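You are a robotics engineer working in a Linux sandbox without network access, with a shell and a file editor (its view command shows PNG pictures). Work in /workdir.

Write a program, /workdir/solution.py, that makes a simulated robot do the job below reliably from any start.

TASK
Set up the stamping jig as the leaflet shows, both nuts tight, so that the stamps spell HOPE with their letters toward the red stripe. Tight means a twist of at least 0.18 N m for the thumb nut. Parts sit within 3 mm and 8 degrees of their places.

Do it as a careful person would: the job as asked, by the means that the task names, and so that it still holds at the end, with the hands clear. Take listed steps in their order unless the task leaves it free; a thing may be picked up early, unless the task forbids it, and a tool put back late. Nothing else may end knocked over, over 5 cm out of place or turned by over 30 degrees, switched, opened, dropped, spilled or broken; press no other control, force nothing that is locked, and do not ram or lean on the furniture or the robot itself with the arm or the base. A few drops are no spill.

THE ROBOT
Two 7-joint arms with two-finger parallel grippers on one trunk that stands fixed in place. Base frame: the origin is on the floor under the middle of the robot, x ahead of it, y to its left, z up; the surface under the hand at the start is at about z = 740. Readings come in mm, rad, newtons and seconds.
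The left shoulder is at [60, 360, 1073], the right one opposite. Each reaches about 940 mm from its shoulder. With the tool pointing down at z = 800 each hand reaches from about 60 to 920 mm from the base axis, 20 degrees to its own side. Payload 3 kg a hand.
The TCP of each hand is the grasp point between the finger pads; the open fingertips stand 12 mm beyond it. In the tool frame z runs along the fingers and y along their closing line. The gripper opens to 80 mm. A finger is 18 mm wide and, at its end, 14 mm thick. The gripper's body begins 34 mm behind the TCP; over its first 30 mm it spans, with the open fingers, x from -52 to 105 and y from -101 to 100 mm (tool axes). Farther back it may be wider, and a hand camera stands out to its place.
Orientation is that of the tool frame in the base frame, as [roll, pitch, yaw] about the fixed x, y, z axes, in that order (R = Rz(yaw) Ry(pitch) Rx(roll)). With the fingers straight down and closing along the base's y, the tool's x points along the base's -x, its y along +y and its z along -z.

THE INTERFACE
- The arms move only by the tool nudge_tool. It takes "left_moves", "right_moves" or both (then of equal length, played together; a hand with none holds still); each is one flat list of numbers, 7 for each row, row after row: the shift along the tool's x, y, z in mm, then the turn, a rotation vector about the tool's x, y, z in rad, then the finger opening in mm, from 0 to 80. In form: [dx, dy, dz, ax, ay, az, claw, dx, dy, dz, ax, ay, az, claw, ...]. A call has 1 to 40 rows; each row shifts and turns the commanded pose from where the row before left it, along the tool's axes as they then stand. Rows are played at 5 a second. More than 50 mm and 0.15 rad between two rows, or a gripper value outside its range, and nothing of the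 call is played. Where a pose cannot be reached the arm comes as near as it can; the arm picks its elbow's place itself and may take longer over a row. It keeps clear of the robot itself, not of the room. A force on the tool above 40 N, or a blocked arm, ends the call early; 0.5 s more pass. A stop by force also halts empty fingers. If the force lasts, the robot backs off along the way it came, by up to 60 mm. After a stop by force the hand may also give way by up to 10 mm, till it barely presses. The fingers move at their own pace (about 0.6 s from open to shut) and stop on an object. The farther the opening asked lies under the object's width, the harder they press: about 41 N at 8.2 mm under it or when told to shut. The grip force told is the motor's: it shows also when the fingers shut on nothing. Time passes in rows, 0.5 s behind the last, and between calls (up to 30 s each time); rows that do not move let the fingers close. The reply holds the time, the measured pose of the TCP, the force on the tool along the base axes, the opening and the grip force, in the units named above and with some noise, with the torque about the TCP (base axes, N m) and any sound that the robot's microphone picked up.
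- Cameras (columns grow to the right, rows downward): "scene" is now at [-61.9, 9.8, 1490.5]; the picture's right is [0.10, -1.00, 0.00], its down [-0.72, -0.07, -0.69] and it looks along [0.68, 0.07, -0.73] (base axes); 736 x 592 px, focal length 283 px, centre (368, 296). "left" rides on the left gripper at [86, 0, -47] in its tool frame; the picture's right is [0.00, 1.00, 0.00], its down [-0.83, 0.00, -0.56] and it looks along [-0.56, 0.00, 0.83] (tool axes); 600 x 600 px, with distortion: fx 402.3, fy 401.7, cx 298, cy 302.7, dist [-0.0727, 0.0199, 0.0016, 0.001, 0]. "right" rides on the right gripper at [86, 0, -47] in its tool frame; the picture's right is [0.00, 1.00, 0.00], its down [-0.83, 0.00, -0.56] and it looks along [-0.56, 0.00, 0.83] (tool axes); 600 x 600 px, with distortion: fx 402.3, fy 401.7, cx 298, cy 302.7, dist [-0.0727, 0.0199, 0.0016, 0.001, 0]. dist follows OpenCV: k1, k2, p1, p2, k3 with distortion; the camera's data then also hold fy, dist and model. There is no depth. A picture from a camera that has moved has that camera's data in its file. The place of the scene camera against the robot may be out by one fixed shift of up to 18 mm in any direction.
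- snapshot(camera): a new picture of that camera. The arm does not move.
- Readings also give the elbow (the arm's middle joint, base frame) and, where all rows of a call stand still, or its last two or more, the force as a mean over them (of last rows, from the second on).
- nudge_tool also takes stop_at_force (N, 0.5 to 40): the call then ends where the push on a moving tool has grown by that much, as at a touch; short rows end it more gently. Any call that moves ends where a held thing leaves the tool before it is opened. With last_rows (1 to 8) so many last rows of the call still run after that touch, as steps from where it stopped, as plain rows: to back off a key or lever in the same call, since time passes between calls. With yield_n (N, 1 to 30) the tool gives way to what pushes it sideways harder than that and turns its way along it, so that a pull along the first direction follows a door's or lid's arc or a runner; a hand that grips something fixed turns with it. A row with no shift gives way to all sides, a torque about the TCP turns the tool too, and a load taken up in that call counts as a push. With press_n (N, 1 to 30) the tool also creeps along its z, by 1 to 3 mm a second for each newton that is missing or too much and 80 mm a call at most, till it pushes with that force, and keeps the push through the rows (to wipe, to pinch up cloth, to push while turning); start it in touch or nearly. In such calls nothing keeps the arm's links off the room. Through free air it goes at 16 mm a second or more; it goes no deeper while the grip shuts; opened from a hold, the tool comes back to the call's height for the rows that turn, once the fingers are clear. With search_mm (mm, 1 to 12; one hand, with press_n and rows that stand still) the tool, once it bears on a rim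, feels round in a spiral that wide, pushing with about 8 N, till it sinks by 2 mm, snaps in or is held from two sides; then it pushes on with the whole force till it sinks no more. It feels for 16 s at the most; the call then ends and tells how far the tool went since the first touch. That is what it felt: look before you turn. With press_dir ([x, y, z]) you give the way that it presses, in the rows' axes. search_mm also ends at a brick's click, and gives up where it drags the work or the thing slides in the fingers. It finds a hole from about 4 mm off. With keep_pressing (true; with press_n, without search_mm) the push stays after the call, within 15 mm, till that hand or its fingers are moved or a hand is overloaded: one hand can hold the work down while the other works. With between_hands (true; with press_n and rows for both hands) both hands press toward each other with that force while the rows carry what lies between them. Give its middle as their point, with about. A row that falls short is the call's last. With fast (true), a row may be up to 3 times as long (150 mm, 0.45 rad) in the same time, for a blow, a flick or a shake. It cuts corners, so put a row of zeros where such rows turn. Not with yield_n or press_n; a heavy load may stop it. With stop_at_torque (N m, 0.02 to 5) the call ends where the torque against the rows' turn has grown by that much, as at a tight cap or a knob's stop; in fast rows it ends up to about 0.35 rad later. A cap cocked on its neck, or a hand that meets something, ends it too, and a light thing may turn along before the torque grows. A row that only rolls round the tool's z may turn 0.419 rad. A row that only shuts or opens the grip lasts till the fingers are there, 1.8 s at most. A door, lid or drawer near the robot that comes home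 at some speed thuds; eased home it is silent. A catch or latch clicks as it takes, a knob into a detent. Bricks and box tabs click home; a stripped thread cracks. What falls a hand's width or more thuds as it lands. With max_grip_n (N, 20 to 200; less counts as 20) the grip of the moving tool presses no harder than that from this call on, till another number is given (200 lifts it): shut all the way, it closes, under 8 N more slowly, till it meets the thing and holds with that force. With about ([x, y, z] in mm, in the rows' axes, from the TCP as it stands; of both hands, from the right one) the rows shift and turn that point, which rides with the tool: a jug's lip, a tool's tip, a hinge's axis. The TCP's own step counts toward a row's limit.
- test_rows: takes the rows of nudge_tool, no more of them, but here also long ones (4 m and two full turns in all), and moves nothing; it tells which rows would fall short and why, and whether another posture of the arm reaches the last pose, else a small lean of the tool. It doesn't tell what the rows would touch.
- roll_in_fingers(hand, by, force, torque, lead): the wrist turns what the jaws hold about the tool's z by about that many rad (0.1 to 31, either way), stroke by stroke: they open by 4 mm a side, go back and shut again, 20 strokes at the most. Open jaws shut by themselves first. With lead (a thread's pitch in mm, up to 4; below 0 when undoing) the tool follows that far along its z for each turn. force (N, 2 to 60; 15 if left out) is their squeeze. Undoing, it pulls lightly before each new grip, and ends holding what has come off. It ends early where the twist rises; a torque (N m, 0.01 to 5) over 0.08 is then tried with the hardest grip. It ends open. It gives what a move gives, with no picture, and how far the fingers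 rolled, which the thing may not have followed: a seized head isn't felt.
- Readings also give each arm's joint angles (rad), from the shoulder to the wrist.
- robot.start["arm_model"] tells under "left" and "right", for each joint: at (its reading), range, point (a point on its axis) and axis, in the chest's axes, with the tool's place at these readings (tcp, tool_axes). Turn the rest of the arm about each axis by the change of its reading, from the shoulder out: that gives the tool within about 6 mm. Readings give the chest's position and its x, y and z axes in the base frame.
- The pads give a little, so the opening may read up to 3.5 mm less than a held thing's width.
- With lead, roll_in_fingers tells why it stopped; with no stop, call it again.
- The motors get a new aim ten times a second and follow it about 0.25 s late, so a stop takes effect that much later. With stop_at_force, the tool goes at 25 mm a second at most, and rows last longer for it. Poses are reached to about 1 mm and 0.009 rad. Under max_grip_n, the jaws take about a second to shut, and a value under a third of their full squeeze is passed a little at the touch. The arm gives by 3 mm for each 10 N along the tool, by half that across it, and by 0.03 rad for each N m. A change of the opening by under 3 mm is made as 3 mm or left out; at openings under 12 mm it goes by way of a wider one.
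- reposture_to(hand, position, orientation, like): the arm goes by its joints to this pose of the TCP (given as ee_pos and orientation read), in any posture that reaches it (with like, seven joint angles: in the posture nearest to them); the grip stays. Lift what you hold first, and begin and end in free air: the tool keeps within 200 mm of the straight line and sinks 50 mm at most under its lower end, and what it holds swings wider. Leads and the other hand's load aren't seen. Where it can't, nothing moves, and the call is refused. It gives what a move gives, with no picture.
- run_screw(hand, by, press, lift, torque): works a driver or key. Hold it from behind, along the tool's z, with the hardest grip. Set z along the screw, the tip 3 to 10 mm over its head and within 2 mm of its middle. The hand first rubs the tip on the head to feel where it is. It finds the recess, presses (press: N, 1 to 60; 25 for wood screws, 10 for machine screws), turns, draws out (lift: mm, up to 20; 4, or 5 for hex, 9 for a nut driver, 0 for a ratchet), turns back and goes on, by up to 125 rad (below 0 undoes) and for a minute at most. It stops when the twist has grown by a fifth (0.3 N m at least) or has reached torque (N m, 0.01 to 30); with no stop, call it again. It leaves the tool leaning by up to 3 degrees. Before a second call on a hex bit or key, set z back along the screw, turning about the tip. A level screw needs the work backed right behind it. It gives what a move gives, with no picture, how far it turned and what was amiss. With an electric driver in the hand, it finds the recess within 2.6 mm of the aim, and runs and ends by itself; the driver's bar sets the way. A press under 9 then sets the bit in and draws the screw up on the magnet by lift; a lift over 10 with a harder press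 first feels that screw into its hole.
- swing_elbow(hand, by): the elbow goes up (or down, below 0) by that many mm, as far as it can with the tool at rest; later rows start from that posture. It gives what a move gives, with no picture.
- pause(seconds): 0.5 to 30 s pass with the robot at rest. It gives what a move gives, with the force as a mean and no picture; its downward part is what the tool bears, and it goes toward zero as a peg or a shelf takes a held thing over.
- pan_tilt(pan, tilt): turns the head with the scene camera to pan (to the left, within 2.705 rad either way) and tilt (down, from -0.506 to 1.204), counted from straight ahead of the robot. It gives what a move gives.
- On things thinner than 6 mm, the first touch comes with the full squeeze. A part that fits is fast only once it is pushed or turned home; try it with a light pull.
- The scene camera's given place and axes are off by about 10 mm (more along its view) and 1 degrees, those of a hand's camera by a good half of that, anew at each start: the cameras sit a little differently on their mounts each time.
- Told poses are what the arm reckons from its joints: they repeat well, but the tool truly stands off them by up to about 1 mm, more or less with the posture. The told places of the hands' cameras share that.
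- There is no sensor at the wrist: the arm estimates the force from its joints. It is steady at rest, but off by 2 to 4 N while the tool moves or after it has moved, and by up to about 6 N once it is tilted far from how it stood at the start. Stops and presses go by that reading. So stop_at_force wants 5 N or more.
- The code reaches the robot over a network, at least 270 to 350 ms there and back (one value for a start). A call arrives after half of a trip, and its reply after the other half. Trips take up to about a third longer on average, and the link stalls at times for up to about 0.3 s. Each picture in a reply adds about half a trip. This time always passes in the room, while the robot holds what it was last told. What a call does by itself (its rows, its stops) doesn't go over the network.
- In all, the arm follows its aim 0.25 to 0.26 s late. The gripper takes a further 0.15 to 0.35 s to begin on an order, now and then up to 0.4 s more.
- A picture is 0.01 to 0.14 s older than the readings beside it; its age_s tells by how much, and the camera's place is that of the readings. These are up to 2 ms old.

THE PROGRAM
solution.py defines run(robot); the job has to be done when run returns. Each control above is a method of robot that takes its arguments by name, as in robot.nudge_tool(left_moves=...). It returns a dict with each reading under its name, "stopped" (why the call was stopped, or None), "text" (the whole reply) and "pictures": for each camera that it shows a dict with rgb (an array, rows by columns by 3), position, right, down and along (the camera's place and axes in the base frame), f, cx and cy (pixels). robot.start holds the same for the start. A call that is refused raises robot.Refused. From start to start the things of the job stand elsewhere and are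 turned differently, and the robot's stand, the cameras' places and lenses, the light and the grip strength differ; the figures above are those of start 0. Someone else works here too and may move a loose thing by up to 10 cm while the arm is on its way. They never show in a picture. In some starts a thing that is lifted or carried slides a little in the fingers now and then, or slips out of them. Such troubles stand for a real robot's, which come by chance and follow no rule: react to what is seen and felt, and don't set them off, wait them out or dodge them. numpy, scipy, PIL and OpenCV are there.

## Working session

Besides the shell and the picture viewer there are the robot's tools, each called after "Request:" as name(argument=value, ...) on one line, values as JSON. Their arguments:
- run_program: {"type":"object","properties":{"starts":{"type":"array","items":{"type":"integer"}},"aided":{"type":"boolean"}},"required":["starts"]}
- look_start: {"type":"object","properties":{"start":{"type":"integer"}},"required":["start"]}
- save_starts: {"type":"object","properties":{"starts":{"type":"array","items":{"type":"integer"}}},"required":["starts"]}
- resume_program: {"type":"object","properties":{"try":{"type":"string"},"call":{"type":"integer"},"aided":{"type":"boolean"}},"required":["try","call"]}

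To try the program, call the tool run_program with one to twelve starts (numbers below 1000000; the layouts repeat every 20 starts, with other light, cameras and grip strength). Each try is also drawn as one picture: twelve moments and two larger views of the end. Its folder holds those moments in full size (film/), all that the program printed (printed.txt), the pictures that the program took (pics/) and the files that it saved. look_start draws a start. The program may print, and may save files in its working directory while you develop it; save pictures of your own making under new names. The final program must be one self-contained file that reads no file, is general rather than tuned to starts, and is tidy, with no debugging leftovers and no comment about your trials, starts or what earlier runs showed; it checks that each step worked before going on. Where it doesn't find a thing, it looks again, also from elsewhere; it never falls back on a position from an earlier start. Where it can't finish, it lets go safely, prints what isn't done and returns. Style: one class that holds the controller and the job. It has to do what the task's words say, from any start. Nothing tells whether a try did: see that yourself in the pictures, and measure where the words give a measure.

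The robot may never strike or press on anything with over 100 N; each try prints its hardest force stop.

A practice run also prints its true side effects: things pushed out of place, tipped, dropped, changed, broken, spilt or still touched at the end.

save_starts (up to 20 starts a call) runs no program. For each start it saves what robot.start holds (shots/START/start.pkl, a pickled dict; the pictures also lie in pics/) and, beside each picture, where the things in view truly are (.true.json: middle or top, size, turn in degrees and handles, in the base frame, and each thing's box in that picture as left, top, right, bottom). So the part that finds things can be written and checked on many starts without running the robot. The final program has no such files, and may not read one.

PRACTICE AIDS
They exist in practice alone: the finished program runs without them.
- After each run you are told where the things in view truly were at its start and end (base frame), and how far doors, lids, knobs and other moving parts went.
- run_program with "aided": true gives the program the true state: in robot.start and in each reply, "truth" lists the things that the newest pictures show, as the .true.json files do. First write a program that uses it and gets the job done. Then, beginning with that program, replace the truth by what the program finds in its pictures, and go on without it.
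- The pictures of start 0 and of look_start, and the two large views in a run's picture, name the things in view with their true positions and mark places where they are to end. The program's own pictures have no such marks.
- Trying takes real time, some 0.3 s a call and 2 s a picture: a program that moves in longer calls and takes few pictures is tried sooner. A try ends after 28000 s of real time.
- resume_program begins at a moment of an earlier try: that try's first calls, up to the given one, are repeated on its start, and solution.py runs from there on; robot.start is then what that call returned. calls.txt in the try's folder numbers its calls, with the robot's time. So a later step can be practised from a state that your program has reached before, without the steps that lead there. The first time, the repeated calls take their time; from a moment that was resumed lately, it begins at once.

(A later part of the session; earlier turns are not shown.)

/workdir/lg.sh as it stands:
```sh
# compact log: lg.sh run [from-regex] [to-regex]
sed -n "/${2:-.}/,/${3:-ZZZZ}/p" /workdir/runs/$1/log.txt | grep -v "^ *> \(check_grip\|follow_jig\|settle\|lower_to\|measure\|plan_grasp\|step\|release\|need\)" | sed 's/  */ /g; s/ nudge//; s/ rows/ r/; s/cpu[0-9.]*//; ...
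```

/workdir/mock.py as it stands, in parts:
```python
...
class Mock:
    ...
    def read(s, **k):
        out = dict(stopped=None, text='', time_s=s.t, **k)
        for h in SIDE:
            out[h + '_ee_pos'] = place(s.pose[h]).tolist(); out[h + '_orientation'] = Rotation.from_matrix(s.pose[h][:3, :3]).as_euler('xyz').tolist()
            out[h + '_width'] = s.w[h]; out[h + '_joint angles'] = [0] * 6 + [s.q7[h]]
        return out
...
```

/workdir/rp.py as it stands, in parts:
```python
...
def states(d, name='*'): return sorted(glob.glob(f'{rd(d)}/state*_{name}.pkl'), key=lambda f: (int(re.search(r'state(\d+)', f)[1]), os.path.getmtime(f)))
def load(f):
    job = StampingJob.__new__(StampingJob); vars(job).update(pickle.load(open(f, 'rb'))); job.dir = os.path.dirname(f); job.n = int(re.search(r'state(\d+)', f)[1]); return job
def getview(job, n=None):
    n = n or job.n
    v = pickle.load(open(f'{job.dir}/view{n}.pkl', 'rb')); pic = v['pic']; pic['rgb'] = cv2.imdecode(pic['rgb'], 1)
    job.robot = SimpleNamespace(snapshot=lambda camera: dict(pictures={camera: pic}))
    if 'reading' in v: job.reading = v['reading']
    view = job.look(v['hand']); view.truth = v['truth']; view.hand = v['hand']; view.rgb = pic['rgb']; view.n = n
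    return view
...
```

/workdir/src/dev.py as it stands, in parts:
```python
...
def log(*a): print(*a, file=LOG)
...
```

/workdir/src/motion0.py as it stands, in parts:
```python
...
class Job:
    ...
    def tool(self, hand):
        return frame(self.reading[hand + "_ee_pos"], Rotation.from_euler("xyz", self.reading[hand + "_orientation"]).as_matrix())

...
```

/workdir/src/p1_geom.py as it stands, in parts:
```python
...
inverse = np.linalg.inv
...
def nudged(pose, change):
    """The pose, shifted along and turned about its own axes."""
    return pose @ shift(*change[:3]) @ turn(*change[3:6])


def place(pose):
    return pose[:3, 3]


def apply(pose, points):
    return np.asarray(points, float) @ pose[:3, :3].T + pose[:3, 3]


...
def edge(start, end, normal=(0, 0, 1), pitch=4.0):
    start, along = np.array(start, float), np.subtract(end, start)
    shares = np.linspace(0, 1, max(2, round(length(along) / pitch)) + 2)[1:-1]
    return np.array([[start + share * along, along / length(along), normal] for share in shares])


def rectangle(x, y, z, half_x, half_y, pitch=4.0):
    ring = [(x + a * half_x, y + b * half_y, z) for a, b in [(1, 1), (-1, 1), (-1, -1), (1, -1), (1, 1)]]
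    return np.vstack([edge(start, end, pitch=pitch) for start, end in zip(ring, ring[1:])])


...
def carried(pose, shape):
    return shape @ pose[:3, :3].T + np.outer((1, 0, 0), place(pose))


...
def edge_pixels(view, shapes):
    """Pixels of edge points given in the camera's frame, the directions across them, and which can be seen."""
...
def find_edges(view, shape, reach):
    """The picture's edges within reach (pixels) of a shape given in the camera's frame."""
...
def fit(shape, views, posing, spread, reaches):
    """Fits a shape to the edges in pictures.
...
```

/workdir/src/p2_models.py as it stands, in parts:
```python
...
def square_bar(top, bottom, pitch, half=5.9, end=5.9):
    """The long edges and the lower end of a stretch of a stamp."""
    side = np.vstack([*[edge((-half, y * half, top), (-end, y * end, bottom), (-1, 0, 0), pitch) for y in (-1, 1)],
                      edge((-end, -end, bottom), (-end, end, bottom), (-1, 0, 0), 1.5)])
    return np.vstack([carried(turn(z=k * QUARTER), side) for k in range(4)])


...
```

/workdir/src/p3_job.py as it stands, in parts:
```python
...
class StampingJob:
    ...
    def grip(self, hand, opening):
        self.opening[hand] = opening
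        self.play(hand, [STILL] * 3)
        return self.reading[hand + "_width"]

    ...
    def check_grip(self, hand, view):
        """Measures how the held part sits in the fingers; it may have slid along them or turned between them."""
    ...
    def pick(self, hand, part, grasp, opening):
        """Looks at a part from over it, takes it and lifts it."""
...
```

Request:
run_program(starts=[21,22,23,25,26,27,34,37], aided=true)

```text
start 21: the program ran to its end; ended at 766 s after 263 calls; force stops 0; side effects: none; picture: runs/014_start21/film.png
truly, at the start (base frame, mm): brass name plate middle [562.0, 240.0, 760.0], turned -90.0 degrees; stamp guide middle [632.0, 240.0, 759.0], turned -90.0 degrees; blue letter stamp middle [652.0, -155.0, 785.0], turned -90.0 degrees; yellow letter stamp middle [652.0, -75.0, 785.0], turned -90.0 degrees; green letter stamp middle [652.0, -195.0, 785.0], turned -90.0 degrees; orange letter stamp middle [652.0, -115.0, 785.0], turned -90.0 degrees; thumb nut middle [696.0, -147.0, 756.0], turned 71.0 degrees; thumb nut middle [599.0, -166.0, 756.0], turned 28.0 degrees; wax tin middle [562.0, -560.0, 748.0], turned -90.0 degrees; pendant box middle [472.0, -560.0, 749.0], turned -86.0 degrees; stamping jig middle [587.0, 50.0, 777.0], turned -90.0 degrees; teal mailer left inner wall middle [382.0, -586.0, 741.0], turned to -0.0 degrees (shut 90.0, open 0.0); brown job board middle [617.0, 50.0, 755.0], turned -90.0 degrees; teal mailer left lid wing middle [537.0, -664.0, 741.0], turned to 0.0 degrees (shut 90.0, open 0.0); teal mailer left back ear middle [459.0, -653.0, 741.0], turned to 0.0 degrees (shut 90.0, open 0.0); teal mailer left wall top middle [382.0, -615.0, 741.0], turned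 to -0.0 degrees (shut 90.0, open 0.0)
truly, at the end (base frame, mm): brass name plate middle [587.0, 49.0, 778.0], turned -89.0 degrees; stamp guide middle [586.0, 51.0, 788.0], turned -89.0 degrees; blue letter stamp middle [586.0, 81.0, 814.0], turned -89.0 degrees; yellow letter stamp middle [587.0, 61.0, 814.0], turned -89.0 degrees; green letter stamp middle [587.0, 40.0, 814.0], turned -89.0 degrees; orange letter stamp middle [587.0, 21.0, 814.0], turned -89.0 degrees; thumb nut middle [588.0, -10.0, 805.0], turned 163.0 degrees; thumb nut middle [586.0, 110.0, 805.0], turned -128.0 degrees; pendant box middle [472.0, -560.0, 749.0], turned -86.0 degrees; teal mailer left inner wall middle [382.0, -586.0, 741.0], turned to -0.0 degrees (shut 90.0, open 0.0); wax tin middle [562.0, -560.0, 748.0], turned -90.0 degrees; teal mailer left wall top middle [382.0, -615.0, 741.0], turned to -0.0 degrees (shut 90.0, open 0.0); teal mailer left outer wall middle [382.0, -645.0, 741.0], turned to -0.0 degrees (shut 90.0, open 0.0); teal mailer left back ear middle [459.0, -653.0, 741.0], turned to 0.0 degrees (shut 90.0, open 0.0); teal mailer left front ear middle [306.0, -653.0, 741.0], turned to -0.0 degrees (shut 90.0, open 0.0); teal mailer left lid wing middle [537.0, -664.0, 741.0], turned to 0.0 degrees (shut 90.0, open 0.0)
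truly, parts that move: teal mailer left inner wall turns from 90 (shut) to 0 (open) degrees: -0 at the start, -0 to -0 on the way, -0 at the end; teal mailer left lid wing turns from 90 (shut) to 0 (open) degrees: 0 at the start, 0 to 0 on the way, 0 at the end; teal mailer left back ear turns from 90 (shut) to 0 (open) degrees: 0 at the start, 0 to 0 on the way, 0 at the end; teal mailer left wall top turns from 90 (shut) to 0 (open) degrees: -0 at the start, -0 to -0 on the way, -0 at the end; teal mailer left outer wall turns from 90 (shut) to 0 (open) degrees: -0 at the start, -0 to -0 on the way, -0 at the end; teal mailer left front ear turns from 90 (shut) to 0 (open) degrees: -0 at the start, -0 to -0 on the way, -0 at the end

start 22: the program ran to its end; ended at 776 s after 265 calls; force stops 0; side effects: none; picture: runs/014_start22/film.png
truly, at the start (base frame, mm): brass name plate middle [612.0, 290.0, 760.0], turned -90.0 degrees; stamp guide middle [682.0, 290.0, 759.0], turned -90.0 degrees; blue letter stamp middle [702.0, -105.0, 785.0], turned -90.0 degrees; yellow letter stamp middle [702.0, -25.0, 785.0], turned -90.0 degrees; green letter stamp middle [702.0, -145.0, 785.0], turned -90.0 degrees; orange letter stamp middle [702.0, -65.0, 785.0], turned -90.0 degrees; thumb nut middle [627.0, -64.0, 756.0], turned -116.0 degrees; thumb nut middle [569.0, -41.0, 756.0], turned -123.0 degrees; stamping jig middle [637.0, 100.0, 777.0], turned -90.0 degrees; wax tin middle [612.0, -510.0, 748.0], turned -90.0 degrees; pendant box middle [522.0, -510.0, 749.0], turned -86.0 degrees; brown job board middle [667.0, 100.0, 755.0], turned -90.0 degrees; teal mailer left inner wall middle [432.0, -536.0, 741.0], turned to -0.0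 degrees (shut 90.0, open 0.0); teal mailer left wall top middle [432.0, -565.0, 741.0], turned to -0.0 degrees (shut 90.0, open 0.0); teal mailer left back ear middle [509.0, -603.0, 741.0], turned to 0.0 degrees (shut 90.0, open 0.0); stamping jig leaflet middle [919.0, 198.0, 873.0], turned -97.0 degrees
truly, at the end (base frame, mm): brass name plate middle [635.0, 100.0, 778.0], turned -90.0 degrees; stamp guide middle [636.0, 100.0, 788.0], turned -90.0 degrees; blue letter stamp middle [635.0, 130.0, 814.0], turned -90.0 degrees; yellow letter stamp middle [636.0, 110.0, 814.0], turned -90.0 degrees; green letter stamp middle [635.0, 90.0, 814.0], turned -90.0 degrees; orange letter stamp middle [636.0, 70.0, 814.0], turned -90.0 degrees; thumb nut middle [635.0, 159.0, 805.0], turned -1.0 degrees; thumb nut middle [636.0, 39.0, 805.0], turned -127.0 degrees; pendant box middle [522.0, -510.0, 749.0], turned -86.0 degrees; teal mailer left inner wall middle [432.0, -536.0, 741.0], turned to -0.0 degrees (shut 90.0, open 0.0); teal mailer left wall top middle [432.0, -565.0, 741.0], turned to -0.0 degrees (shut 90.0, open 0.0); teal mailer left outer wall middle [432.0, -595.0, 741.0], turned to -0.0 degrees (shut 90.0, open 0.0); teal mailer left front ear middle [356.0, -603.0, 741.0], turned to -0.0 degrees (shut 90.0, open 0.0); wax tin middle [612.0, -510.0, 748.0], turned -90.0 degrees; teal mailer left back ear middle [509.0, -603.0, 741.0], turned to 0.0 degrees (shut 90.0, open 0.0); teal mailer left lid wing middle [587.0, -614.0, 741.0], turned to 0.0 degrees (shut 90.0, open 0.0)
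truly, parts that move: teal mailer left inner wall turns from 90 (shut) to 0 (open) degrees: -0 at the start, -0 to -0 on the way, -0 at the end; teal mailer left wall top turns from 90 (shut) to 0 (open) degrees: -0 at the start, -0 to -0 on the way, -0 at the end; teal mailer left back ear turns from 90 (shut) to 0 (open) degrees: 0 at the start, 0 to 0 on the way, 0 at the end; teal mailer left lid wing turns from 90 (shut) to 0 (open) degrees: 0 at the start, 0 to 0 on the way, 0 at the end; teal mailer left outer wall turns from 90 (shut) to 0 (open) degrees: -0 at the start, -0 to -0 on the way, -0 at the end; teal mailer left front ear turns from 90 (shut) to 0 (open) degrees: -0 at the start, -0 to -0 on the way, -0 at the end
the guide is not where it was

start 23: the program ran to its end; ended at 789 s after 274 calls; force stops 0; side effects: none; picture: runs/014_start23/film.png
truly, at the start (base frame, mm): brass name plate middle [612.0, 240.0, 760.0], turned -90.0 degrees; stamp guide middle [682.0, 240.0, 759.0], turned -90.0 degrees; blue letter stamp middle [702.0, -155.0, 785.0], turned -90.0 degrees; yellow letter stamp middle [702.0, -75.0, 785.0], turned -90.0 degrees; green letter stamp middle [702.0, -195.0, 785.0], turned -90.0 degrees; orange letter stamp middle [702.0, -115.0, 785.0], turned -90.0 degrees; thumb nut middle [560.0, 175.0, 756.0], turned -107.0 degrees; thumb nut middle [595.0, -137.0, 756.0], turned -144.0 degrees; stamping jig middle [637.0, 50.0, 777.0], turned -90.0 degrees; brown job board middle [667.0, 50.0, 755.0], turned -90.0 degrees; wax tin middle [612.0, -560.0, 748.0], turned -90.0 degrees; pendant box middle [522.0, -560.0, 749.0], turned -86.0 degrees
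truly, at the end (base frame, mm): brass name plate middle [638.0, 49.0, 778.0], turned -90.0 degrees; stamp guide middle [637.0, 49.0, 788.0], turned -90.0 degrees; blue letter stamp middle [638.0, 80.0, 814.0], turned -90.0 degrees; yellow letter stamp middle [638.0, 59.0, 814.0], turned -90.0 degrees; green letter stamp middle [638.0, 40.0, 814.0], turned -90.0 degrees; orange letter stamp middle [638.0, 20.0, 814.0], turned -90.0 degrees; thumb nut middle [637.0, 110.0, 805.0], turned -116.0 degrees; thumb nut middle [637.0, -10.0, 805.0], turned -105.0 degrees; pendant box middle [522.0, -560.0, 749.0], turned -86.0 degrees; teal mailer left inner wall middle [432.0, -586.0, 741.0], turned to -0.0 degrees (shut 90.0, open 0.0); teal mailer left wall top middle [432.0, -615.0, 741.0], turned to -0.0 degrees (shut 90.0, open 0.0); wax tin middle [612.0, -560.0, 748.0], turned -90.0 degrees; teal mailer left outer wall middle [432.0, -645.0, 741.0], turned to -0.0 degrees (shut 90.0, open 0.0); teal mailer left front ear middle [356.0, -653.0, 741.0], turned to -0.0 degrees (shut 90.0, open 0.0); teal mailer left back ear middle [509.0, -653.0, 741.0], turned to 0.0 degrees (shut 90.0, open 0.0); teal mailer left lid wing middle [587.0, -664.0, 741.0], turned to 0.0 degrees (shut 90.0, open 0.0)
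truly, parts that move: teal mailer left inner wall turns from 90 (shut) to 0 (open) degrees: -0 at the start, -0 to -0 on the way, -0 at the end; teal mailer left wall top turns from 90 (shut) to 0 (open) degrees: -0 at the start, -0 to -0 on the way, -0 at the end; teal mailer left outer wall turns from 90 (shut) to 0 (open) degrees: -0 at the start, -0 to -0 on the way, -0 at the end; teal mailer left front ear turns from 90 (shut) to 0 (open) degrees: -0 at the start, -0 to -0 on the way, -0 at the end; teal mailer left back ear turns from 90 (shut) to 0 (open) degrees: 0 at the start, 0 to 0 on the way, 0 at the end; teal mailer left lid wing turns from 90 (shut) to 0 (open) degrees: 0 at the start, 0 to 0 on the way, 0 at the end
the guide is not where it was

start 25: the program ran to its end; ended at 739 s after 259 calls; force stops 0; side effects: none; picture: runs/014_start25/film.png
truly, at the start (base frame, mm): brass name plate middle [612.0, 290.0, 760.0], turned -90.0 degrees; stamp guide middle [682.0, 290.0, 759.0], turned -90.0 degrees; blue letter stamp middle [702.0, -105.0, 785.0], turned -90.0 degrees; yellow letter stamp middle [702.0, -25.0, 785.0], turned -90.0 degrees; green letter stamp middle [702.0, -145.0, 785.0], turned -90.0 degrees; orange letter stamp middle [702.0, -65.0, 785.0], turned -90.0 degrees; thumb nut middle [743.0, -173.0, 756.0], turned -131.0 degrees; thumb nut middle [621.0, -146.0, 756.0], turned -132.0 degrees; stamping jig middle [637.0, 100.0, 777.0], turned -90.0 degrees; brown job board middle [667.0, 100.0, 755.0], turned -90.0 degrees; stamping jig leaflet middle [938.0, 129.0, 873.0], turned -86.0 degrees; wax tin middle [612.0, -510.0, 748.0], turned -90.0 degrees; pendant box middle [522.0, -510.0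, 749.0], turned -86.0 degrees; teal mailer left inner wall middle [432.0, -536.0, 741.0], turned to -0.0 degrees (shut 90.0, open 0.0)
truly, at the end (base frame, mm): brass name plate middle [638.0, 99.0, 778.0], turned -90.0 degrees; stamp guide middle [637.0, 100.0, 788.0], turned -90.0 degrees; blue letter stamp middle [638.0, 130.0, 814.0], turned -90.0 degrees; yellow letter stamp middle [637.0, 110.0, 814.0], turned -90.0 degrees; green letter stamp middle [637.0, 90.0, 814.0], turned -90.0 degrees; orange letter stamp middle [637.0, 70.0, 814.0], turned -90.0 degrees; thumb nut middle [637.0, 40.0, 805.0], turned -36.0 degrees; thumb nut middle [637.0, 160.0, 805.0], turned -114.0 degrees; pendant box middle [522.0, -510.0, 749.0], turned -86.0 degrees; teal mailer left inner wall middle [432.0, -536.0, 741.0], turned to -0.0 degrees (shut 90.0, open 0.0); teal mailer left wall top middle [432.0, -565.0, 741.0], turned to -0.0 degrees (shut 90.0, open 0.0); teal mailer left outer wall middle [432.0, -595.0, 741.0], turned to -0.0 degrees (shut 90.0, open 0.0); teal mailer left front ear middle [356.0, -603.0, 741.0], turned to -0.0 degrees (shut 90.0, open 0.0); wax tin middle [612.0, -510.0, 748.0], turned -90.0 degrees; teal mailer left back ear middle [509.0, -603.0, 741.0], turned to 0.0 degrees (shut 90.0, open 0.0); teal mailer left lid wing middle [587.0, -614.0, 741.0], turned to 0.0 degrees (shut 90.0, open 0.0)
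truly, parts that move: teal mailer left inner wall turns from 90 (shut) to 0 (open) degrees: -0 at the start, -0 to -0 on the way, -0 at the end; teal mailer left wall top turns from 90 (shut) to 0 (open) degrees: -0 at the start, -0 to -0 on the way, -0 at the end; teal mailer left outer wall turns from 90 (shut) to 0 (open) degrees: -0 at the start, -0 to -0 on the way, -0 at the end; teal mailer left front ear turns from 90 (shut) to 0 (open) degrees: -0 at the start, -0 to -0 on the way, -0 at the end; teal mailer left back ear turns from 90 (shut) to 0 (open) degrees: 0 at the start, 0 to 0 on the way, 0 at the end; teal mailer left lid wing turns from 90 (shut) to 0 (open) degrees: 0 at the start, 0 to 0 on the way, 0 at the end

start 26: the program ran to its end; ended at 753 s after 263 calls; force stops 0; side effects: none; picture: runs/014_start26/film.png
truly, at the start (base frame, mm): brass name plate middle [612.0, 240.0, 760.0], turned -90.0 degrees; stamp guide middle [682.0, 240.0, 759.0], turned -90.0 degrees; blue letter stamp middle [702.0, -155.0, 785.0], turned -90.0 degrees; yellow letter stamp middle [702.0, -75.0, 785.0], turned -90.0 degrees; green letter stamp middle [702.0, -195.0, 785.0], turned -90.0 degrees; orange letter stamp middle [702.0, -115.0, 785.0], turned -90.0 degrees; thumb nut middle [569.0, 133.0, 756.0], turned -175.0 degrees; thumb nut middle [642.0, -224.0, 756.0], turned -127.0 degrees; stamping jig middle [637.0, 50.0, 777.0], turned -90.0 degrees; brown job board middle [667.0, 50.0, 755.0], turned -90.0 degrees; stamping jig leaflet middle [912.0, 170.0, 873.0], turned -84.0 degrees; wax tin middle [612.0, -560.0, 748.0], turned -90.0 degrees; pendant box middle [522.0, -560.0, 749.0], turned -86.0 degrees
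truly, at the end (base frame, mm): brass name plate middle [636.0, 51.0, 778.0], turned -90.0 degrees; stamp guide middle [636.0, 51.0, 788.0], turned -90.0 degrees; blue letter stamp middle [636.0, 80.0, 814.0], turned -90.0 degrees; yellow letter stamp middle [636.0, 61.0, 814.0], turned -90.0 degrees; green letter stamp middle [637.0, 41.0, 814.0], turned -90.0 degrees; orange letter stamp middle [637.0, 20.0, 814.0], turned -90.0 degrees; thumb nut middle [637.0, -10.0, 805.0], turned -104.0 degrees; thumb nut middle [636.0, 110.0, 805.0], turned -82.0 degrees; pendant box middle [522.0, -560.0, 749.0], turned -86.0 degrees; teal mailer left inner wall middle [432.0, -586.0, 741.0], turned to -0.0 degrees (shut 90.0, open 0.0); teal mailer left wall top middle [432.0, -615.0, 741.0], turned to -0.0 degrees (shut 90.0, open 0.0); wax tin middle [612.0, -560.0, 748.0], turned -90.0 degrees; teal mailer left outer wall middle [432.0, -645.0, 741.0], turned to -0.0 degrees (shut 90.0, open 0.0); teal mailer left front ear middle [356.0, -653.0, 741.0], turned to -0.0 degrees (shut 90.0, open 0.0); teal mailer left back ear middle [509.0, -653.0, 741.0], turned to 0.0 degrees (shut 90.0, open 0.0); teal mailer left lid wing middle [587.0, -664.0, 741.0], turned to 0.0 degrees (shut 90.0, open 0.0)
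truly, parts that move: teal mailer left inner wall turns from 90 (shut) to 0 (open) degrees: -0 at the start, -0 to -0 on the way, -0 at the end; teal mailer left wall top turns from 90 (shut) to 0 (open) degrees: -0 at the start, -0 to -0 on the way, -0 at the end; teal mailer left outer wall turns from 90 (shut) to 0 (open) degrees: -0 at the start, -0 to -0 on the way, -0 at the end; teal mailer left front ear turns from 90 (shut) to 0 (open) degrees: -0 at the start, -0 to -0 on the way, -0 at the end; teal mailer left back ear turns from 90 (shut) to 0 (open) degrees: 0 at the start, 0 to 0 on the way, 0 at the end; teal mailer left lid wing turns from 90 (shut) to 0 (open) degrees: 0 at the start, 0 to 0 on the way, 0 at the end

start 27: the program ran to its end; ended at 951 s after 291 calls; force stops 0; side effects: none; picture: runs/014_start27/film.png
truly, at the start (base frame, mm): brass name plate middle [562.0, 240.0, 760.0], turned -90.0 degrees; stamp guide middle [632.0, 240.0, 759.0], turned -90.0 degrees; blue letter stamp middle [652.0, -155.0, 785.0], turned -90.0 degrees; yellow letter stamp middle [652.0, -75.0, 785.0], turned -90.0 degrees; green letter stamp middle [652.0, -195.0, 785.0], turned -90.0 degrees; orange letter stamp middle [652.0, -115.0, 785.0], turned -90.0 degrees; thumb nut middle [528.0, -107.0, 756.0], turned 142.0 degrees; thumb nut middle [611.0, -189.0, 756.0], turned -31.0 degrees; stamping jig middle [587.0, 50.0, 777.0], turned -90.0 degrees; brown job board middle [617.0, 50.0, 755.0], turned -90.0 degrees; pendant box middle [472.0, -560.0, 749.0], turned -86.0 degrees; wax tin middle [562.0, -560.0, 748.0], turned -90.0 degrees; teal mailer left inner wall middle [382.0, -586.0, 741.0], turned to -0.0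 degrees (shut 90.0, open 0.0); stamping jig leaflet middle [880.0, 119.0, 873.0], turned -81.0 degrees
truly, at the end (base frame, mm): brass name plate middle [588.0, 48.0, 778.0], turned -90.0 degrees; stamp guide middle [588.0, 48.0, 788.0], turned -90.0 degrees; blue letter stamp middle [588.0, 79.0, 814.0], turned -90.0 degrees; yellow letter stamp middle [588.0, 58.0, 814.0], turned -90.0 degrees; green letter stamp middle [588.0, 38.0, 814.0], turned -90.0 degrees; orange letter stamp middle [588.0, 18.0, 814.0], turned -90.0 degrees; thumb nut middle [587.0, 109.0, 805.0], turned 135.0 degrees; thumb nut middle [588.0, -11.0, 805.0], turned -173.0 degrees; pendant box middle [472.0, -560.0, 749.0], turned -86.0 degrees; teal mailer left inner wall middle [382.0, -586.0, 741.0], turned to -0.0 degrees (shut 90.0, open 0.0); wax tin middle [562.0, -560.0, 748.0], turned -90.0 degrees; teal mailer left wall top middle [382.0, -615.0, 741.0], turned to -0.0 degrees (shut 90.0, open 0.0); teal mailer left outer wall middle [382.0, -645.0, 741.0], turned to -0.0 degrees (shut 90.0, open 0.0); teal mailer left back ear middle [459.0, -653.0, 741.0], turned to 0.0 degrees (shut 90.0, open 0.0); teal mailer left front ear middle [306.0, -653.0, 741.0], turned to -0.0 degrees (shut 90.0, open 0.0); teal mailer left lid wing middle [537.0, -664.0, 741.0], turned to 0.0 degrees (shut 90.0, open 0.0)
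truly, parts that move: teal mailer left inner wall turns from 90 (shut) to 0 (open) degrees: -0 at the start, -0 to -0 on the way, -0 at the end; teal mailer left wall top turns from 90 (shut) to 0 (open) degrees: -0 at the start, -0 to -0 on the way, -0 at the end; teal mailer left outer wall turns from 90 (shut) to 0 (open) degrees: -0 at the start, -0 to -0 on the way, -0 at the end; teal mailer left back ear turns from 90 (shut) to 0 (open) degrees: 0 at the start, 0 to 0 on the way, 0 at the end; teal mailer left front ear turns from 90 (shut) to 0 (open) degrees: -0 at the start, -0 to -0 on the way, -0 at the end; teal mailer left lid wing turns from 90 (shut) to 0 (open) degrees: 0 at the start, 0 to 0 on the way, 0 at the end
the guide slipped out of the fingers

start 34: the program ran to its end; ended at 776 s after 267 calls; force stops 0; side effects: none; picture: runs/014_start34/film.png
truly, at the start (base frame, mm): brass name plate middle [562.0, 290.0, 760.0], turned -90.0 degrees; stamp guide middle [632.0, 290.0, 759.0], turned -90.0 degrees; blue letter stamp middle [652.0, -105.0, 785.0], turned -90.0 degrees; yellow letter stamp middle [652.0, -25.0, 785.0], turned -90.0 degrees; green letter stamp middle [652.0, -145.0, 785.0], turned -90.0 degrees; orange letter stamp middle [652.0, -65.0, 785.0], turned -90.0 degrees; thumb nut middle [584.0, -95.0, 756.0], turned -94.0 degrees; thumb nut middle [537.0, -190.0, 749.0], turned -38.0 degrees; wax tin middle [562.0, -510.0, 748.0], turned -90.0 degrees; pendant box middle [472.0, -510.0, 749.0], turned -86.0 degrees; stamping jig middle [587.0, 100.0, 777.0], turned -90.0 degrees; brown job board middle [617.0, 100.0, 755.0], turned -90.0 degrees; teal mailer left inner wall middle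 [382.0, -536.0, 741.0], turned to -0.0 degrees (shut 90.0, open 0.0); teal mailer left lid wing middle [537.0, -614.0, 741.0], turned to 0.0 degrees (shut 90.0, open 0.0); teal mailer left back ear middle [459.0, -603.0, 741.0], turned to 0.0 degrees (shut 90.0, open 0.0); teal mailer left wall top middle [382.0, -565.0, 741.0], turned to -0.0 degrees (shut 90.0, open 0.0)
truly, at the end (base frame, mm): brass name plate middle [586.0, 100.0, 778.0], turned -90.0 degrees; stamp guide middle [586.0, 99.0, 788.0], turned -90.0 degrees; blue letter stamp middle [586.0, 129.0, 814.0], turned -90.0 degrees; yellow letter stamp middle [586.0, 109.0, 814.0], turned -90.0 degrees; green letter stamp middle [586.0, 89.0, 814.0], turned -89.0 degrees; orange letter stamp middle [586.0, 69.0, 814.0], turned -90.0 degrees; thumb nut middle [586.0, 40.0, 805.0], turned -23.0 degrees; thumb nut middle [585.0, 160.0, 805.0], turned -54.0 degrees; pendant box middle [472.0, -510.0, 749.0], turned -86.0 degrees; teal mailer left inner wall middle [382.0, -536.0, 741.0], turned to -0.0 degrees (shut 90.0, open 0.0); wax tin middle [562.0, -510.0, 748.0], turned -90.0 degrees; teal mailer left wall top middle [382.0, -565.0, 741.0], turned to -0.0 degrees (shut 90.0, open 0.0); teal mailer left outer wall middle [382.0, -595.0, 741.0], turned to -0.0 degrees (shut 90.0, open 0.0); teal mailer left back ear middle [459.0, -603.0, 741.0], turned to 0.0 degrees (shut 90.0, open 0.0); teal mailer left front ear middle [305.0, -603.0, 741.0], turned to -0.0 degrees (shut 90.0, open 0.0); teal mailer left lid wing middle [537.0, -614.0, 741.0], turned to 0.0 degrees (shut 90.0, open 0.0)
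truly, parts that move: teal mailer left inner wall turns from 90 (shut) to 0 (open) degrees: -0 at the start, -0 to -0 on the way, -0 at the end; teal mailer left lid wing turns from 90 (shut) to 0 (open) degrees: 0 at the start, 0 to 0 on the way, 0 at the end; teal mailer left back ear turns from 90 (shut) to 0 (open) degrees: 0 at the start, 0 to 0 on the way, 0 at the end; teal mailer left wall top turns from 90 (shut) to 0 (open) degrees: -0 at the start, -0 to -0 on the way, -0 at the end; teal mailer left outer wall turns from 90 (shut) to 0 (open) degrees: -0 at the start, -0 to -0 on the way, -0 at the end; teal mailer left front ear turns from 90 (shut) to 0 (open) degrees: -0 at the start, -0 to -0 on the way, -0 at the end

start 37: the program ran to its end; ended at 910 s after 282 calls; force stops 0; side effects: none; picture: runs/014_start37/film.png
truly, at the start (base frame, mm): brass name plate middle [562.0, 140.0, 760.0], turned -90.0 degrees; stamp guide middle [632.0, 140.0, 759.0], turned -90.0 degrees; blue letter stamp middle [652.0, -255.0, 785.0], turned -90.0 degrees; yellow letter stamp middle [652.0, -175.0, 785.0], turned -90.0 degrees; green letter stamp middle [652.0, -295.0, 785.0], turned -90.0 degrees; orange letter stamp middle [652.0, -215.0, 785.0], turned -90.0 degrees; thumb nut middle [619.0, -251.0, 756.0], turned 6.0 degrees; thumb nut middle [546.0, -326.0, 756.0], turned 55.0 degrees; stamping jig middle [587.0, -50.0, 777.0], turned -90.0 degrees; brown job board middle [617.0, -50.0, 755.0], turned -90.0 degrees; pendant box middle [472.0, -660.0, 749.0], turned -86.0 degrees; wax tin middle [562.0, -660.0, 748.0], turned -90.0 degrees; teal mailer left inner wall middle [382.0, -686.0, 741.0], turned to -0.0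 degrees (shut 90.0, open 0.0); teal mailer left wall top middle [382.0, -715.0, 741.0], turned to -0.0 degrees (shut 90.0, open 0.0)
truly, at the end (base frame, mm): brass name plate middle [584.0, -49.0, 778.0], turned -90.0 degrees; stamp guide middle [585.0, -49.0, 788.0], turned -90.0 degrees; blue letter stamp middle [584.0, -19.0, 814.0], turned -90.0 degrees; yellow letter stamp middle [584.0, -39.0, 814.0], turned -90.0 degrees; green letter stamp middle [613.0, -134.0, 775.0], turned -167.0 degrees; orange letter stamp middle [652.0, -215.0, 785.0], turned -90.0 degrees; thumb nut middle [585.0, 10.0, 805.0], turned -74.0 degrees; thumb nut middle [586.0, -110.0, 805.0], turned 66.0 degrees; pendant box middle [472.0, -660.0, 749.0], turned -86.0 degrees; teal mailer left inner wall middle [382.0, -686.0, 741.0], turned to -0.0 degrees (shut 90.0, open 0.0); wax tin middle [562.0, -660.0, 748.0], turned -90.0 degrees; teal mailer left wall top middle [382.0, -715.0, 741.0], turned to -0.0 degrees (shut 90.0, open 0.0)
truly, parts that move: teal mailer left inner wall turns from 90 (shut) to 0 (open) degrees: -0 at the start, -0 to -0 on the way, -0 at the end; teal mailer left wall top turns from 90 (shut) to 0 (open) degrees: -0 at the start, -0 to -0 on the way, -0 at the end; teal mailer left back ear turns from 90 (shut) to 0 (open) degrees: 0 at the start, 0 to 0 on the way, 0 at the end; teal mailer left lid wing turns from 90 (shut) to 0 (open) degrees: 0 at the start, 0 to 0 on the way, 0 at the end
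the stamp slipped out of the fingers
```

```bash
cd /workdir && cat > sm.py <<'E'
import sys,glob,re
for d in sorted(glob.glob(f'/workdir/runs/{sys.argv[1]}*'),key=lambda d:int(d.split('start')[1])):
    L=open(d+'/log.txt').read().split('\n'); ev=[]; n=0; lows=None; kind=''
    for i,l in enumerate(L):
        s=l.strip(); m=re.match(r'#(\d+) ',s)
        if m: n=int(m[1])
        if s.startswith('> pick('): kind=re.search(r',(\w+)<',s)[1]; ev.append('|'+kind[:1]+kind[5:6]*(kind.startswith('stamp'))+s[7].upper().lower())
        if s.startswith('> insert'): lows=0
        if s.startswith('> lower_to') and lows is not None: lows+=1
        if s.startswith(('< insert','! insert')):
            if lows>1: ev.append(f'PROBE{lows}#{n}')
            lows=None
        if s.startswith('> set_aside'): ev.append('aside')
        if s.startswith('! step'): ev.append(f'!!#{n} '+s[8:])
        m=re.match(r'kept (\S+) moved (\S+)',s)
        if m and float(m[2])>float(m[1])+.12: ev.append(f'slide#{n}')
        if ' roll_' in s:
            r=re.search(r"rolled': ([\d.]+)",s); ev.append(f"r{float(r[1]):.0f}"+('T' if 'rose to' in s else 'S'+re.search(r'about ([\d.]+)',s)[1] if 'about' in s else ''))
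        if s.startswith('Traceback'): ev.append('TRACE')
    T='\n'.join(L); jf=[float(x) for x in re.findall(r'jig found (\S+)',T)]; gf=[float(x) for x in re.findall(r'< check_grip.*?found (\S+)',T)]
    print(d.split('/')[-1][4:],' '.join(ev),f'jig{min(jf or [1]):.2f} grip{min(gf or [1]):.2f}')
E
python sm.py 014; mkdir -p keep; cp -r src keep/src014; W=220 sh lg.sh 014_start37 "> pick(right,stampP" "! step" | tail -9
```

```text
start21 |pl |gl |nr r19 r17 r0T |nr slide#154 r19 r18T |sHr |sOr |sPr |sEr jig0.71 grip0.46
start22 |pl |gl !!#67 the guide is not where it was |gl |nr r19 r16T |nr r18 r17T |sHr |sOr slide#208 |sPr slide#231 |sEr jig0.62 grip0.53
start23 |pl |gl !!#69 the guide is not where it was |gl |nr r19 r16T |nr r18 r17T |sHr slide#200 |sOr slide#213 |sPr |sEr slide#254 jig0.69 grip0.56
start25 |pl |gl |nr slide#98 slide#100 r19 r16T |nr r18 r17T |sHr |sOr PROBE2#207 |sPr slide#220 |sEr slide#240 jig0.87 grip0.47
start26 |pl slide#50 |gl slide#78 |nr r19 r16T |nr aside |nr slide#154 r18 r17T |sHr |sOr slide#214 |sPr |sEr jig0.61 grip0.53
start27 |pl |gl !!#72 the guide slipped out of the fingers |gl |nr r19 r18 r13 r0T |nr r19 r17 r8T |sHr |sOr |sPr slide#255 slide#258 PROBE2#265 |sEr jig0.80 grip0.51
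start34 |pl |gl slide#69 |nr r19 r17T |nr aside |nr slide#148 r18 r17T |sHr |sOr slide#213 slide#215 |sPr |sEr jig0.59 grip0.57
start37 |pl |gl slide#84 |nr r19 r17 r4T |nr aside |nr r19 r18 r16 r0T |sHr slide#216 |sOr slide#228 slide#235 |sPr slide#247 !!#249 the stamp slipped out of the fingers jig0.52 grip0.60
 #247 t839.5 r r2 p[652.3,-296.3,859.8] F[-1.6,-0.3,-0.4] T[0.05,-0.11,-0.23] w12.0/23.1 q7 -1.337 
 kept 0.69 moved 0.83 [-1.8 -0.36 -5.61]
 < check_grip grip [-1.8 -0.36 -5.61] pitch -0.3 roll -0.1 found 0.83 at <[ 65.8 -245.2 116.7] yaw0.3 lean0.3> ERR[-0.8 0.4 -0.2] tilt0 yaw-89.0 
 > insert(right,<[ 0. -10. 101.3]>) #248
 #249 t842.9 r r11 p[595.2,-97.1,895.4] F[-2.5,-0.9,0.1] T[0.12,-0.16,0.02] w0.0/18.0 q7 -0.962 row 8: the held thing left the tool; the comma {'heard': 'thud'}
 ! insert: the stamp slipped out of the fingers
 ! mount_part: the stamp slipped out of the fingers
 ! mount_stamp: the stamp slipped out of the fingers
! step: the stamp slipped out of the fingers
```

```bash
cd /workdir && for s in 21 22 23 25 26 27 34 37; do awk -v s=$s '/kept/{k=$2; m=$4; sl=(m>k+0.12)} /> check_grip/{n=$NF} /< check_grip/{if(sl) print s, n, "k" k, "m" m, prev, "=>", $0; match($0,/grip \[[^]]*\] pitch [^ ]*/); prev=substr($0,RSTART+5,RLENGTH-5)} /> pick/{prev="first"}' runs/014_start$s/log.txt | sed 's/  */ /g; s/< check_grip grip//; s/ roll.*lean/ lean/; s/yaw.*//; s/\[ /[/g'; done
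```

```text
21 #155 k0.51 m0.89 [-1.07 -0.09 4.75] pitch -0.3 =>  [-2.78 -0.04 4.69] pitch -5.7 lean5.6> ERR[0.8 0.6 -0.5] tilt6 
22 #209 k0.60 m0.78 [1.13 -0.62 -6.23] pitch 0.2 =>  [2.41 -0.58 -6.86] pitch 2.1 lean1.9> ERR[-0. -3. 0.8] tilt0 
22 #232 k0.55 m0.80 first =>  [-1.01 -0.42 -4.15] pitch -0.2 lean0.0> ERR[-0.9 -0.6 -1.3] tilt0 
23 #201 k0.52 m0.67 [0.26 0.17 -5.7 ] pitch 0.0 =>  [0.25 0.36 -4.66] pitch 1.7 lean1.8> ERR[0.9 -0.4 -0.1] tilt0 
23 #214 k0.65 m0.81 first =>  [1.07 0.16 -5.78] pitch 1.4 lean1.2> ERR[0.7 -1.3 0.4] tilt0 
23 #255 k0.70 m0.85 first =>  [-1.95 0.48 -3.65] pitch -0.6 lean0.8> ERR[0.3 0.5 -1.7] tilt1 
25 #99 k0.17 m0.47 first =>  [-11.94 0.46 8.88] pitch 3.4 lean3.5> ERR[8.3 -1.1 -4.7] tilt0 
25 #101 k0.56 m0.86 [-11.94 0.46 8.88] pitch 3.4 =>  [-3.15 0.77 4.66] pitch 0.1 lean3.2> ERR[-0.4 -0.1 0.1] tilt4 
25 #221 k0.59 m0.74 first =>  [0.06 0.84 -4.72] pitch 0.2 lean0.2> ERR[-0.8 1. -1.2] tilt1 
25 #241 k0.73 m0.86 [-0.9 0.7 -5.34] pitch 0.0 =>  [-2.03 0.74 -4.5 ] pitch -0.4 lean0.2> ERR[-0.5 0.7 -0.4] tilt1 
26 #51 k0.76 m0.92 first =>  [-1.98 0.36 5.04] pitch 0.3 lean0.4> ERR[0.1 0.7 -0.1] tilt0 
26 #79 k0.78 m0.91 first =>  [-0.69 0.4 -2.59] pitch 0.4 lean0.1> ERR[0.7 0.6 0.1] tilt0 
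26 #155 k0.37 m0.82 first =>  [2.75 -0.29 0.86] pitch 0.0 lean0.1> ERR[-0.2 -0.2 -0.9] tilt0 
26 #215 k0.72 m0.85 first =>  [-2.8 -0.34 -5.23] pitch -0.9 lean0.8> ERR[-0.9 0.2 -1.4] tilt0 
27 #256 k0.46 m0.60 [-0.08 0.38 -7. ] pitch 0.1 =>  [0.65 0.42 -6.6 ] pitch 3.0 lean2.9> ERR[0.1 -0.3 0.7] tilt0 
27 #259 k0.57 m0.74 [0.65 0.42 -6.6 ] pitch 3.0 =>  [-0.02 0.41 -6.33] pitch 1.2 lean1.4> ERR[0.4 -0.6 0.1] tilt3 
34 #70 k0.56 m0.94 [0.46 -0.18 -2.45] pitch 0.3 =>  [0.22 -0.15 -1.26] pitch 0.4 lean0.5> ERR[0.2 0.5 0.6] tilt0 
34 #149 k0.39 m0.77 first =>  [2.56 0.26 1.1 ] pitch 0.7 lean0.6> ERR[0.4 1.8 -0.6] tilt0 
34 #214 k0.46 m0.67 first =>  [-0.69 0.12 6.16] pitch -2.4 lean2.5> ERR[0.1 -1. -0.6] tilt0 
34 #216 k0.72 m0.88 [-0.69 0.12 6.16] pitch -2.4 =>  [-0.41 0.16 5.95] pitch -0.0 lean2.5> ERR[0.3 0.5 -0.1] tilt3 
37 #85 k0.74 m0.88 [-0.22 0.37 -2.54] pitch -0.1 =>  [0.01 0.38 -2.73] pitch 0.3 lean0.2> ERR[-0. 0.2 0.7] tilt0 
37 #217 k0.42 m0.60 [-0.95 -0.41 -6.04] pitch -0.1 =>  [-0.45 -0.33 -5.5 ] pitch 1.7 lean1.8> ERR[-0.9 0.1 -0. ] tilt0 
37 #229 k0.65 m0.79 first =>  [-2.41 -0.31 -5.16] pitch -0.6 lean1.0> ERR[-0.3 0.6 -1.4] tilt0 
37 #236 k0.50 m0.64 [-2.43 -0.31 -5.16] pitch -0.6 =>  [-0.29 -0.31 -5.68] pitch 2.7 lean3.3> ERR[-0.9 0.3 0. ] tilt1 
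37 #248 k0.69 m0.83 first =>  [-1.8 -0.36 -5.61] pitch -0.3 lean0.3> ERR[-0.8 0.4 -0.2] tilt0 
```

```bash
cd /workdir && cat > t8.py <<'E'
from rp import *
import collections
data=[]
for d in sorted(glob.glob('runs/014*')):
    last=None
    for f in states('/workdir/'+d,'check_grip'):
        job=load(f); P=job.held
        if P.kind!='stamp': continue
        if P.letter!=last: g=P.grip.copy(); k=0
        last=P.letter; k+=1
        if k>2: continue
        v=getview(job); v.open=v.frame
        if d.endswith('34') and P.letter==1: continue
        data.append((d[-2:],job.n,v,g))
N=(0,-1,0)
groups=dict(topfar=edge((-5,5.9,0),(5,5.9,0),pitch=1),topnear=edge((-5,-5.9,0),(5,-5.9,0),pitch=1),
 headbot=edge((-5,-5.9,-27.8),(5,-5.9,-27.8),N,1),shankend=edge((-5,-5.9,-64),(5,-5.9,-64),N,1),tip=edge((-3,-3.6,-72),(3,-3.6,-72),N,1))
for nm,(a,b) in dict(h1=(-1,-9),h2=(-9,-18),h3=(-19,-27),s=(-30,-62)).items():
    groups[nm+'L']=edge((-5.9,-5.9,a),(-5.9,-5.9,b),N,1); groups[nm+'R']=edge((5.9,-5.9,b),(5.9,-5.9,a),N,1)
groups['tL']=edge((-5.9,5,0),(-5.9,-5,0),pitch=1); groups['tR']=edge((5.9,-5,0),(5.9,5,0),pitch=1)
R=collections.defaultdict(list); W=collections.defaultdict(list)
for s,n,v,g in data:
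    r={}
    for k,sh in groups.items():
        c=carried(inverse(v.eye)@v.tool@g,sh); px,ac,_=edge_pixels(v,c); q,ac,w,seen=find_edges(v,c,7)
        r[k]=np.median(((q-px)*ac).sum(1)); W[k].append(w.mean())
    for k in ('topnear','headbot','shankend','tip'): R[k].append(r[k]-r['topfar'])
    R['topfar'].append(r['topfar'])
    for k in ('h1','h2','h3','s','t'): R[k].append((r[k+'L']+r[k+'R'])/2); W[k]=W[k+'L']
for k in R: print(k,np.percentile(R[k],[10,25,50,75,90]).round(1),'w',np.mean(W[k]).round(2))
print(ac[0],len(data))
E
python t8.py
```

```text
topnear [-2.2 -0.2  1.3  2.3  2.9] w 0.51
headbot [-1.6 -0.4  0.8  2.3  2.8] w 1.0
shankend [-5.8 -1.3  1.4  3.1  4. ] w 0.95
tip [-1.2  0.4  2.   3.   3.5] w 1.0
topfar [-3.6 -2.3 -0.8  1.2  3.4] w 0.95
h1 [-0.3  0.3  0.8  1.5  3.1] w 0.86
h2 [0.6 1.  2.1 2.9 3.3] w 0.92
h3 [-1.3 -0.4 -0.1  0.1  0.2] w 0.99
s [-0.7 -0.4 -0.2  0.   0.9] w 0.98
t [-0.4  0.1  0.3  0.6  1.1] w 1.0
[ 1.   -0.04] 59
```

```bash
cd /workdir && cat > t9.py <<'E'
exec(open('t8.py').read().split("N=(0,-1,0)")[0].replace("v.open=v.frame","v.fing=v.open"))
def model(top,hb,se,tip,hh,sh):
    return np.vstack([rectangle(0,0,0,top,top,1.5),square_bar(0,hb,2,hh,hh),square_bar(-28,se,4,sh,sh),square_bar(se,-72,2,sh,tip)])
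def ev(edges,mask,spread=(1.5,0.4,1.5,0.003,0.04,0.003)):
    out=[]
    for s,n,v,g in data:
        v.open=v.fing if mask else v.frame
        def F(g,sp,re):
            val,f=fit(edges,[v],lambda x:[inverse(v.eye)@v.tool@nudged(np.eye(4),x)@g],np.array(sp),re); return nudged(np.eye(4),val)@g,f
        k,fk=F(g,(1.5,0.4,0.02,0.003,0.001,0.003),(6,4,3,2)); m,fm=F(k,spread,(6,4,3,2))
        d=apply(m,(0,0,-72))-apply(g,(0,0,-72))
        out.append((d[0],d[2],np.degrees(np.arctan2(m[0,2],-m[2,2])-np.arctan2(g[0,2],-g[2,2])),fk,fm,(place(k)-place(g))[0]))
    o=np.array(out); return 'med',np.median(o,0),'sd',o.std(0),'gain>.12',(o[:,4]-o[:,3]>.12).sum()
for par,mask in [((5.9,-27.8,-64,3.6,5.9,5.9),0),((5.9,-27.8,-64,3.6,5.9,5.9),1),((5.6,-27.8,-64,3.6,5.9,5.9),1),((5.6,-27.8,-64.4,3.9,5.9,5.95),1),((5.4,-27.8,-64.4,3.9,5.9,5.95),1),((5.6,-27.5,-64.4,3.9,5.9,5.95),1)]:
    print(par,mask,*ev(model(*par),mask))
E
python t9.py
```

```text
(5.9, -27.8, -64, 3.6, 5.9, 5.9) 0 med [-0.69  0.23  0.15  0.7   0.77 -0.24] sd [0.55 0.61 0.59 0.06 0.05 0.64] gain>.12 11
(5.9, -27.8, -64, 3.6, 5.9, 5.9) 1 med [-0.64  0.38  0.11  0.8   0.88 -0.25] sd [0.59 0.6  0.62 0.09 0.06 0.62] gain>.12 15
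(5.6, -27.8, -64, 3.6, 5.9, 5.9) 1 med [-0.48  0.13  0.27  0.81  0.89 -0.25] sd [0.58 0.59 0.61 0.09 0.06 0.63] gain>.12 12
(5.6, -27.8, -64.4, 3.9, 5.9, 5.95) 1 med [-0.91  0.29  0.65  0.74  0.88 -0.4 ] sd [0.56 0.57 0.59 0.11 0.06 0.64] gain>.12 25
(5.4, -27.8, -64.4, 3.9, 5.9, 5.95) 1 med [-0.75  0.04  0.77  0.75  0.88 -0.43] sd [0.56 0.57 0.57 0.12 0.06 0.68] gain>.12 24
(5.6, -27.5, -64.4, 3.9, 5.9, 5.95) 1 med [-0.79  0.08  1.1   0.7   0.87 -0.27] sd [0.54 0.53 0.52 0.11 0.08 0.7 ] gain>.12 31
```

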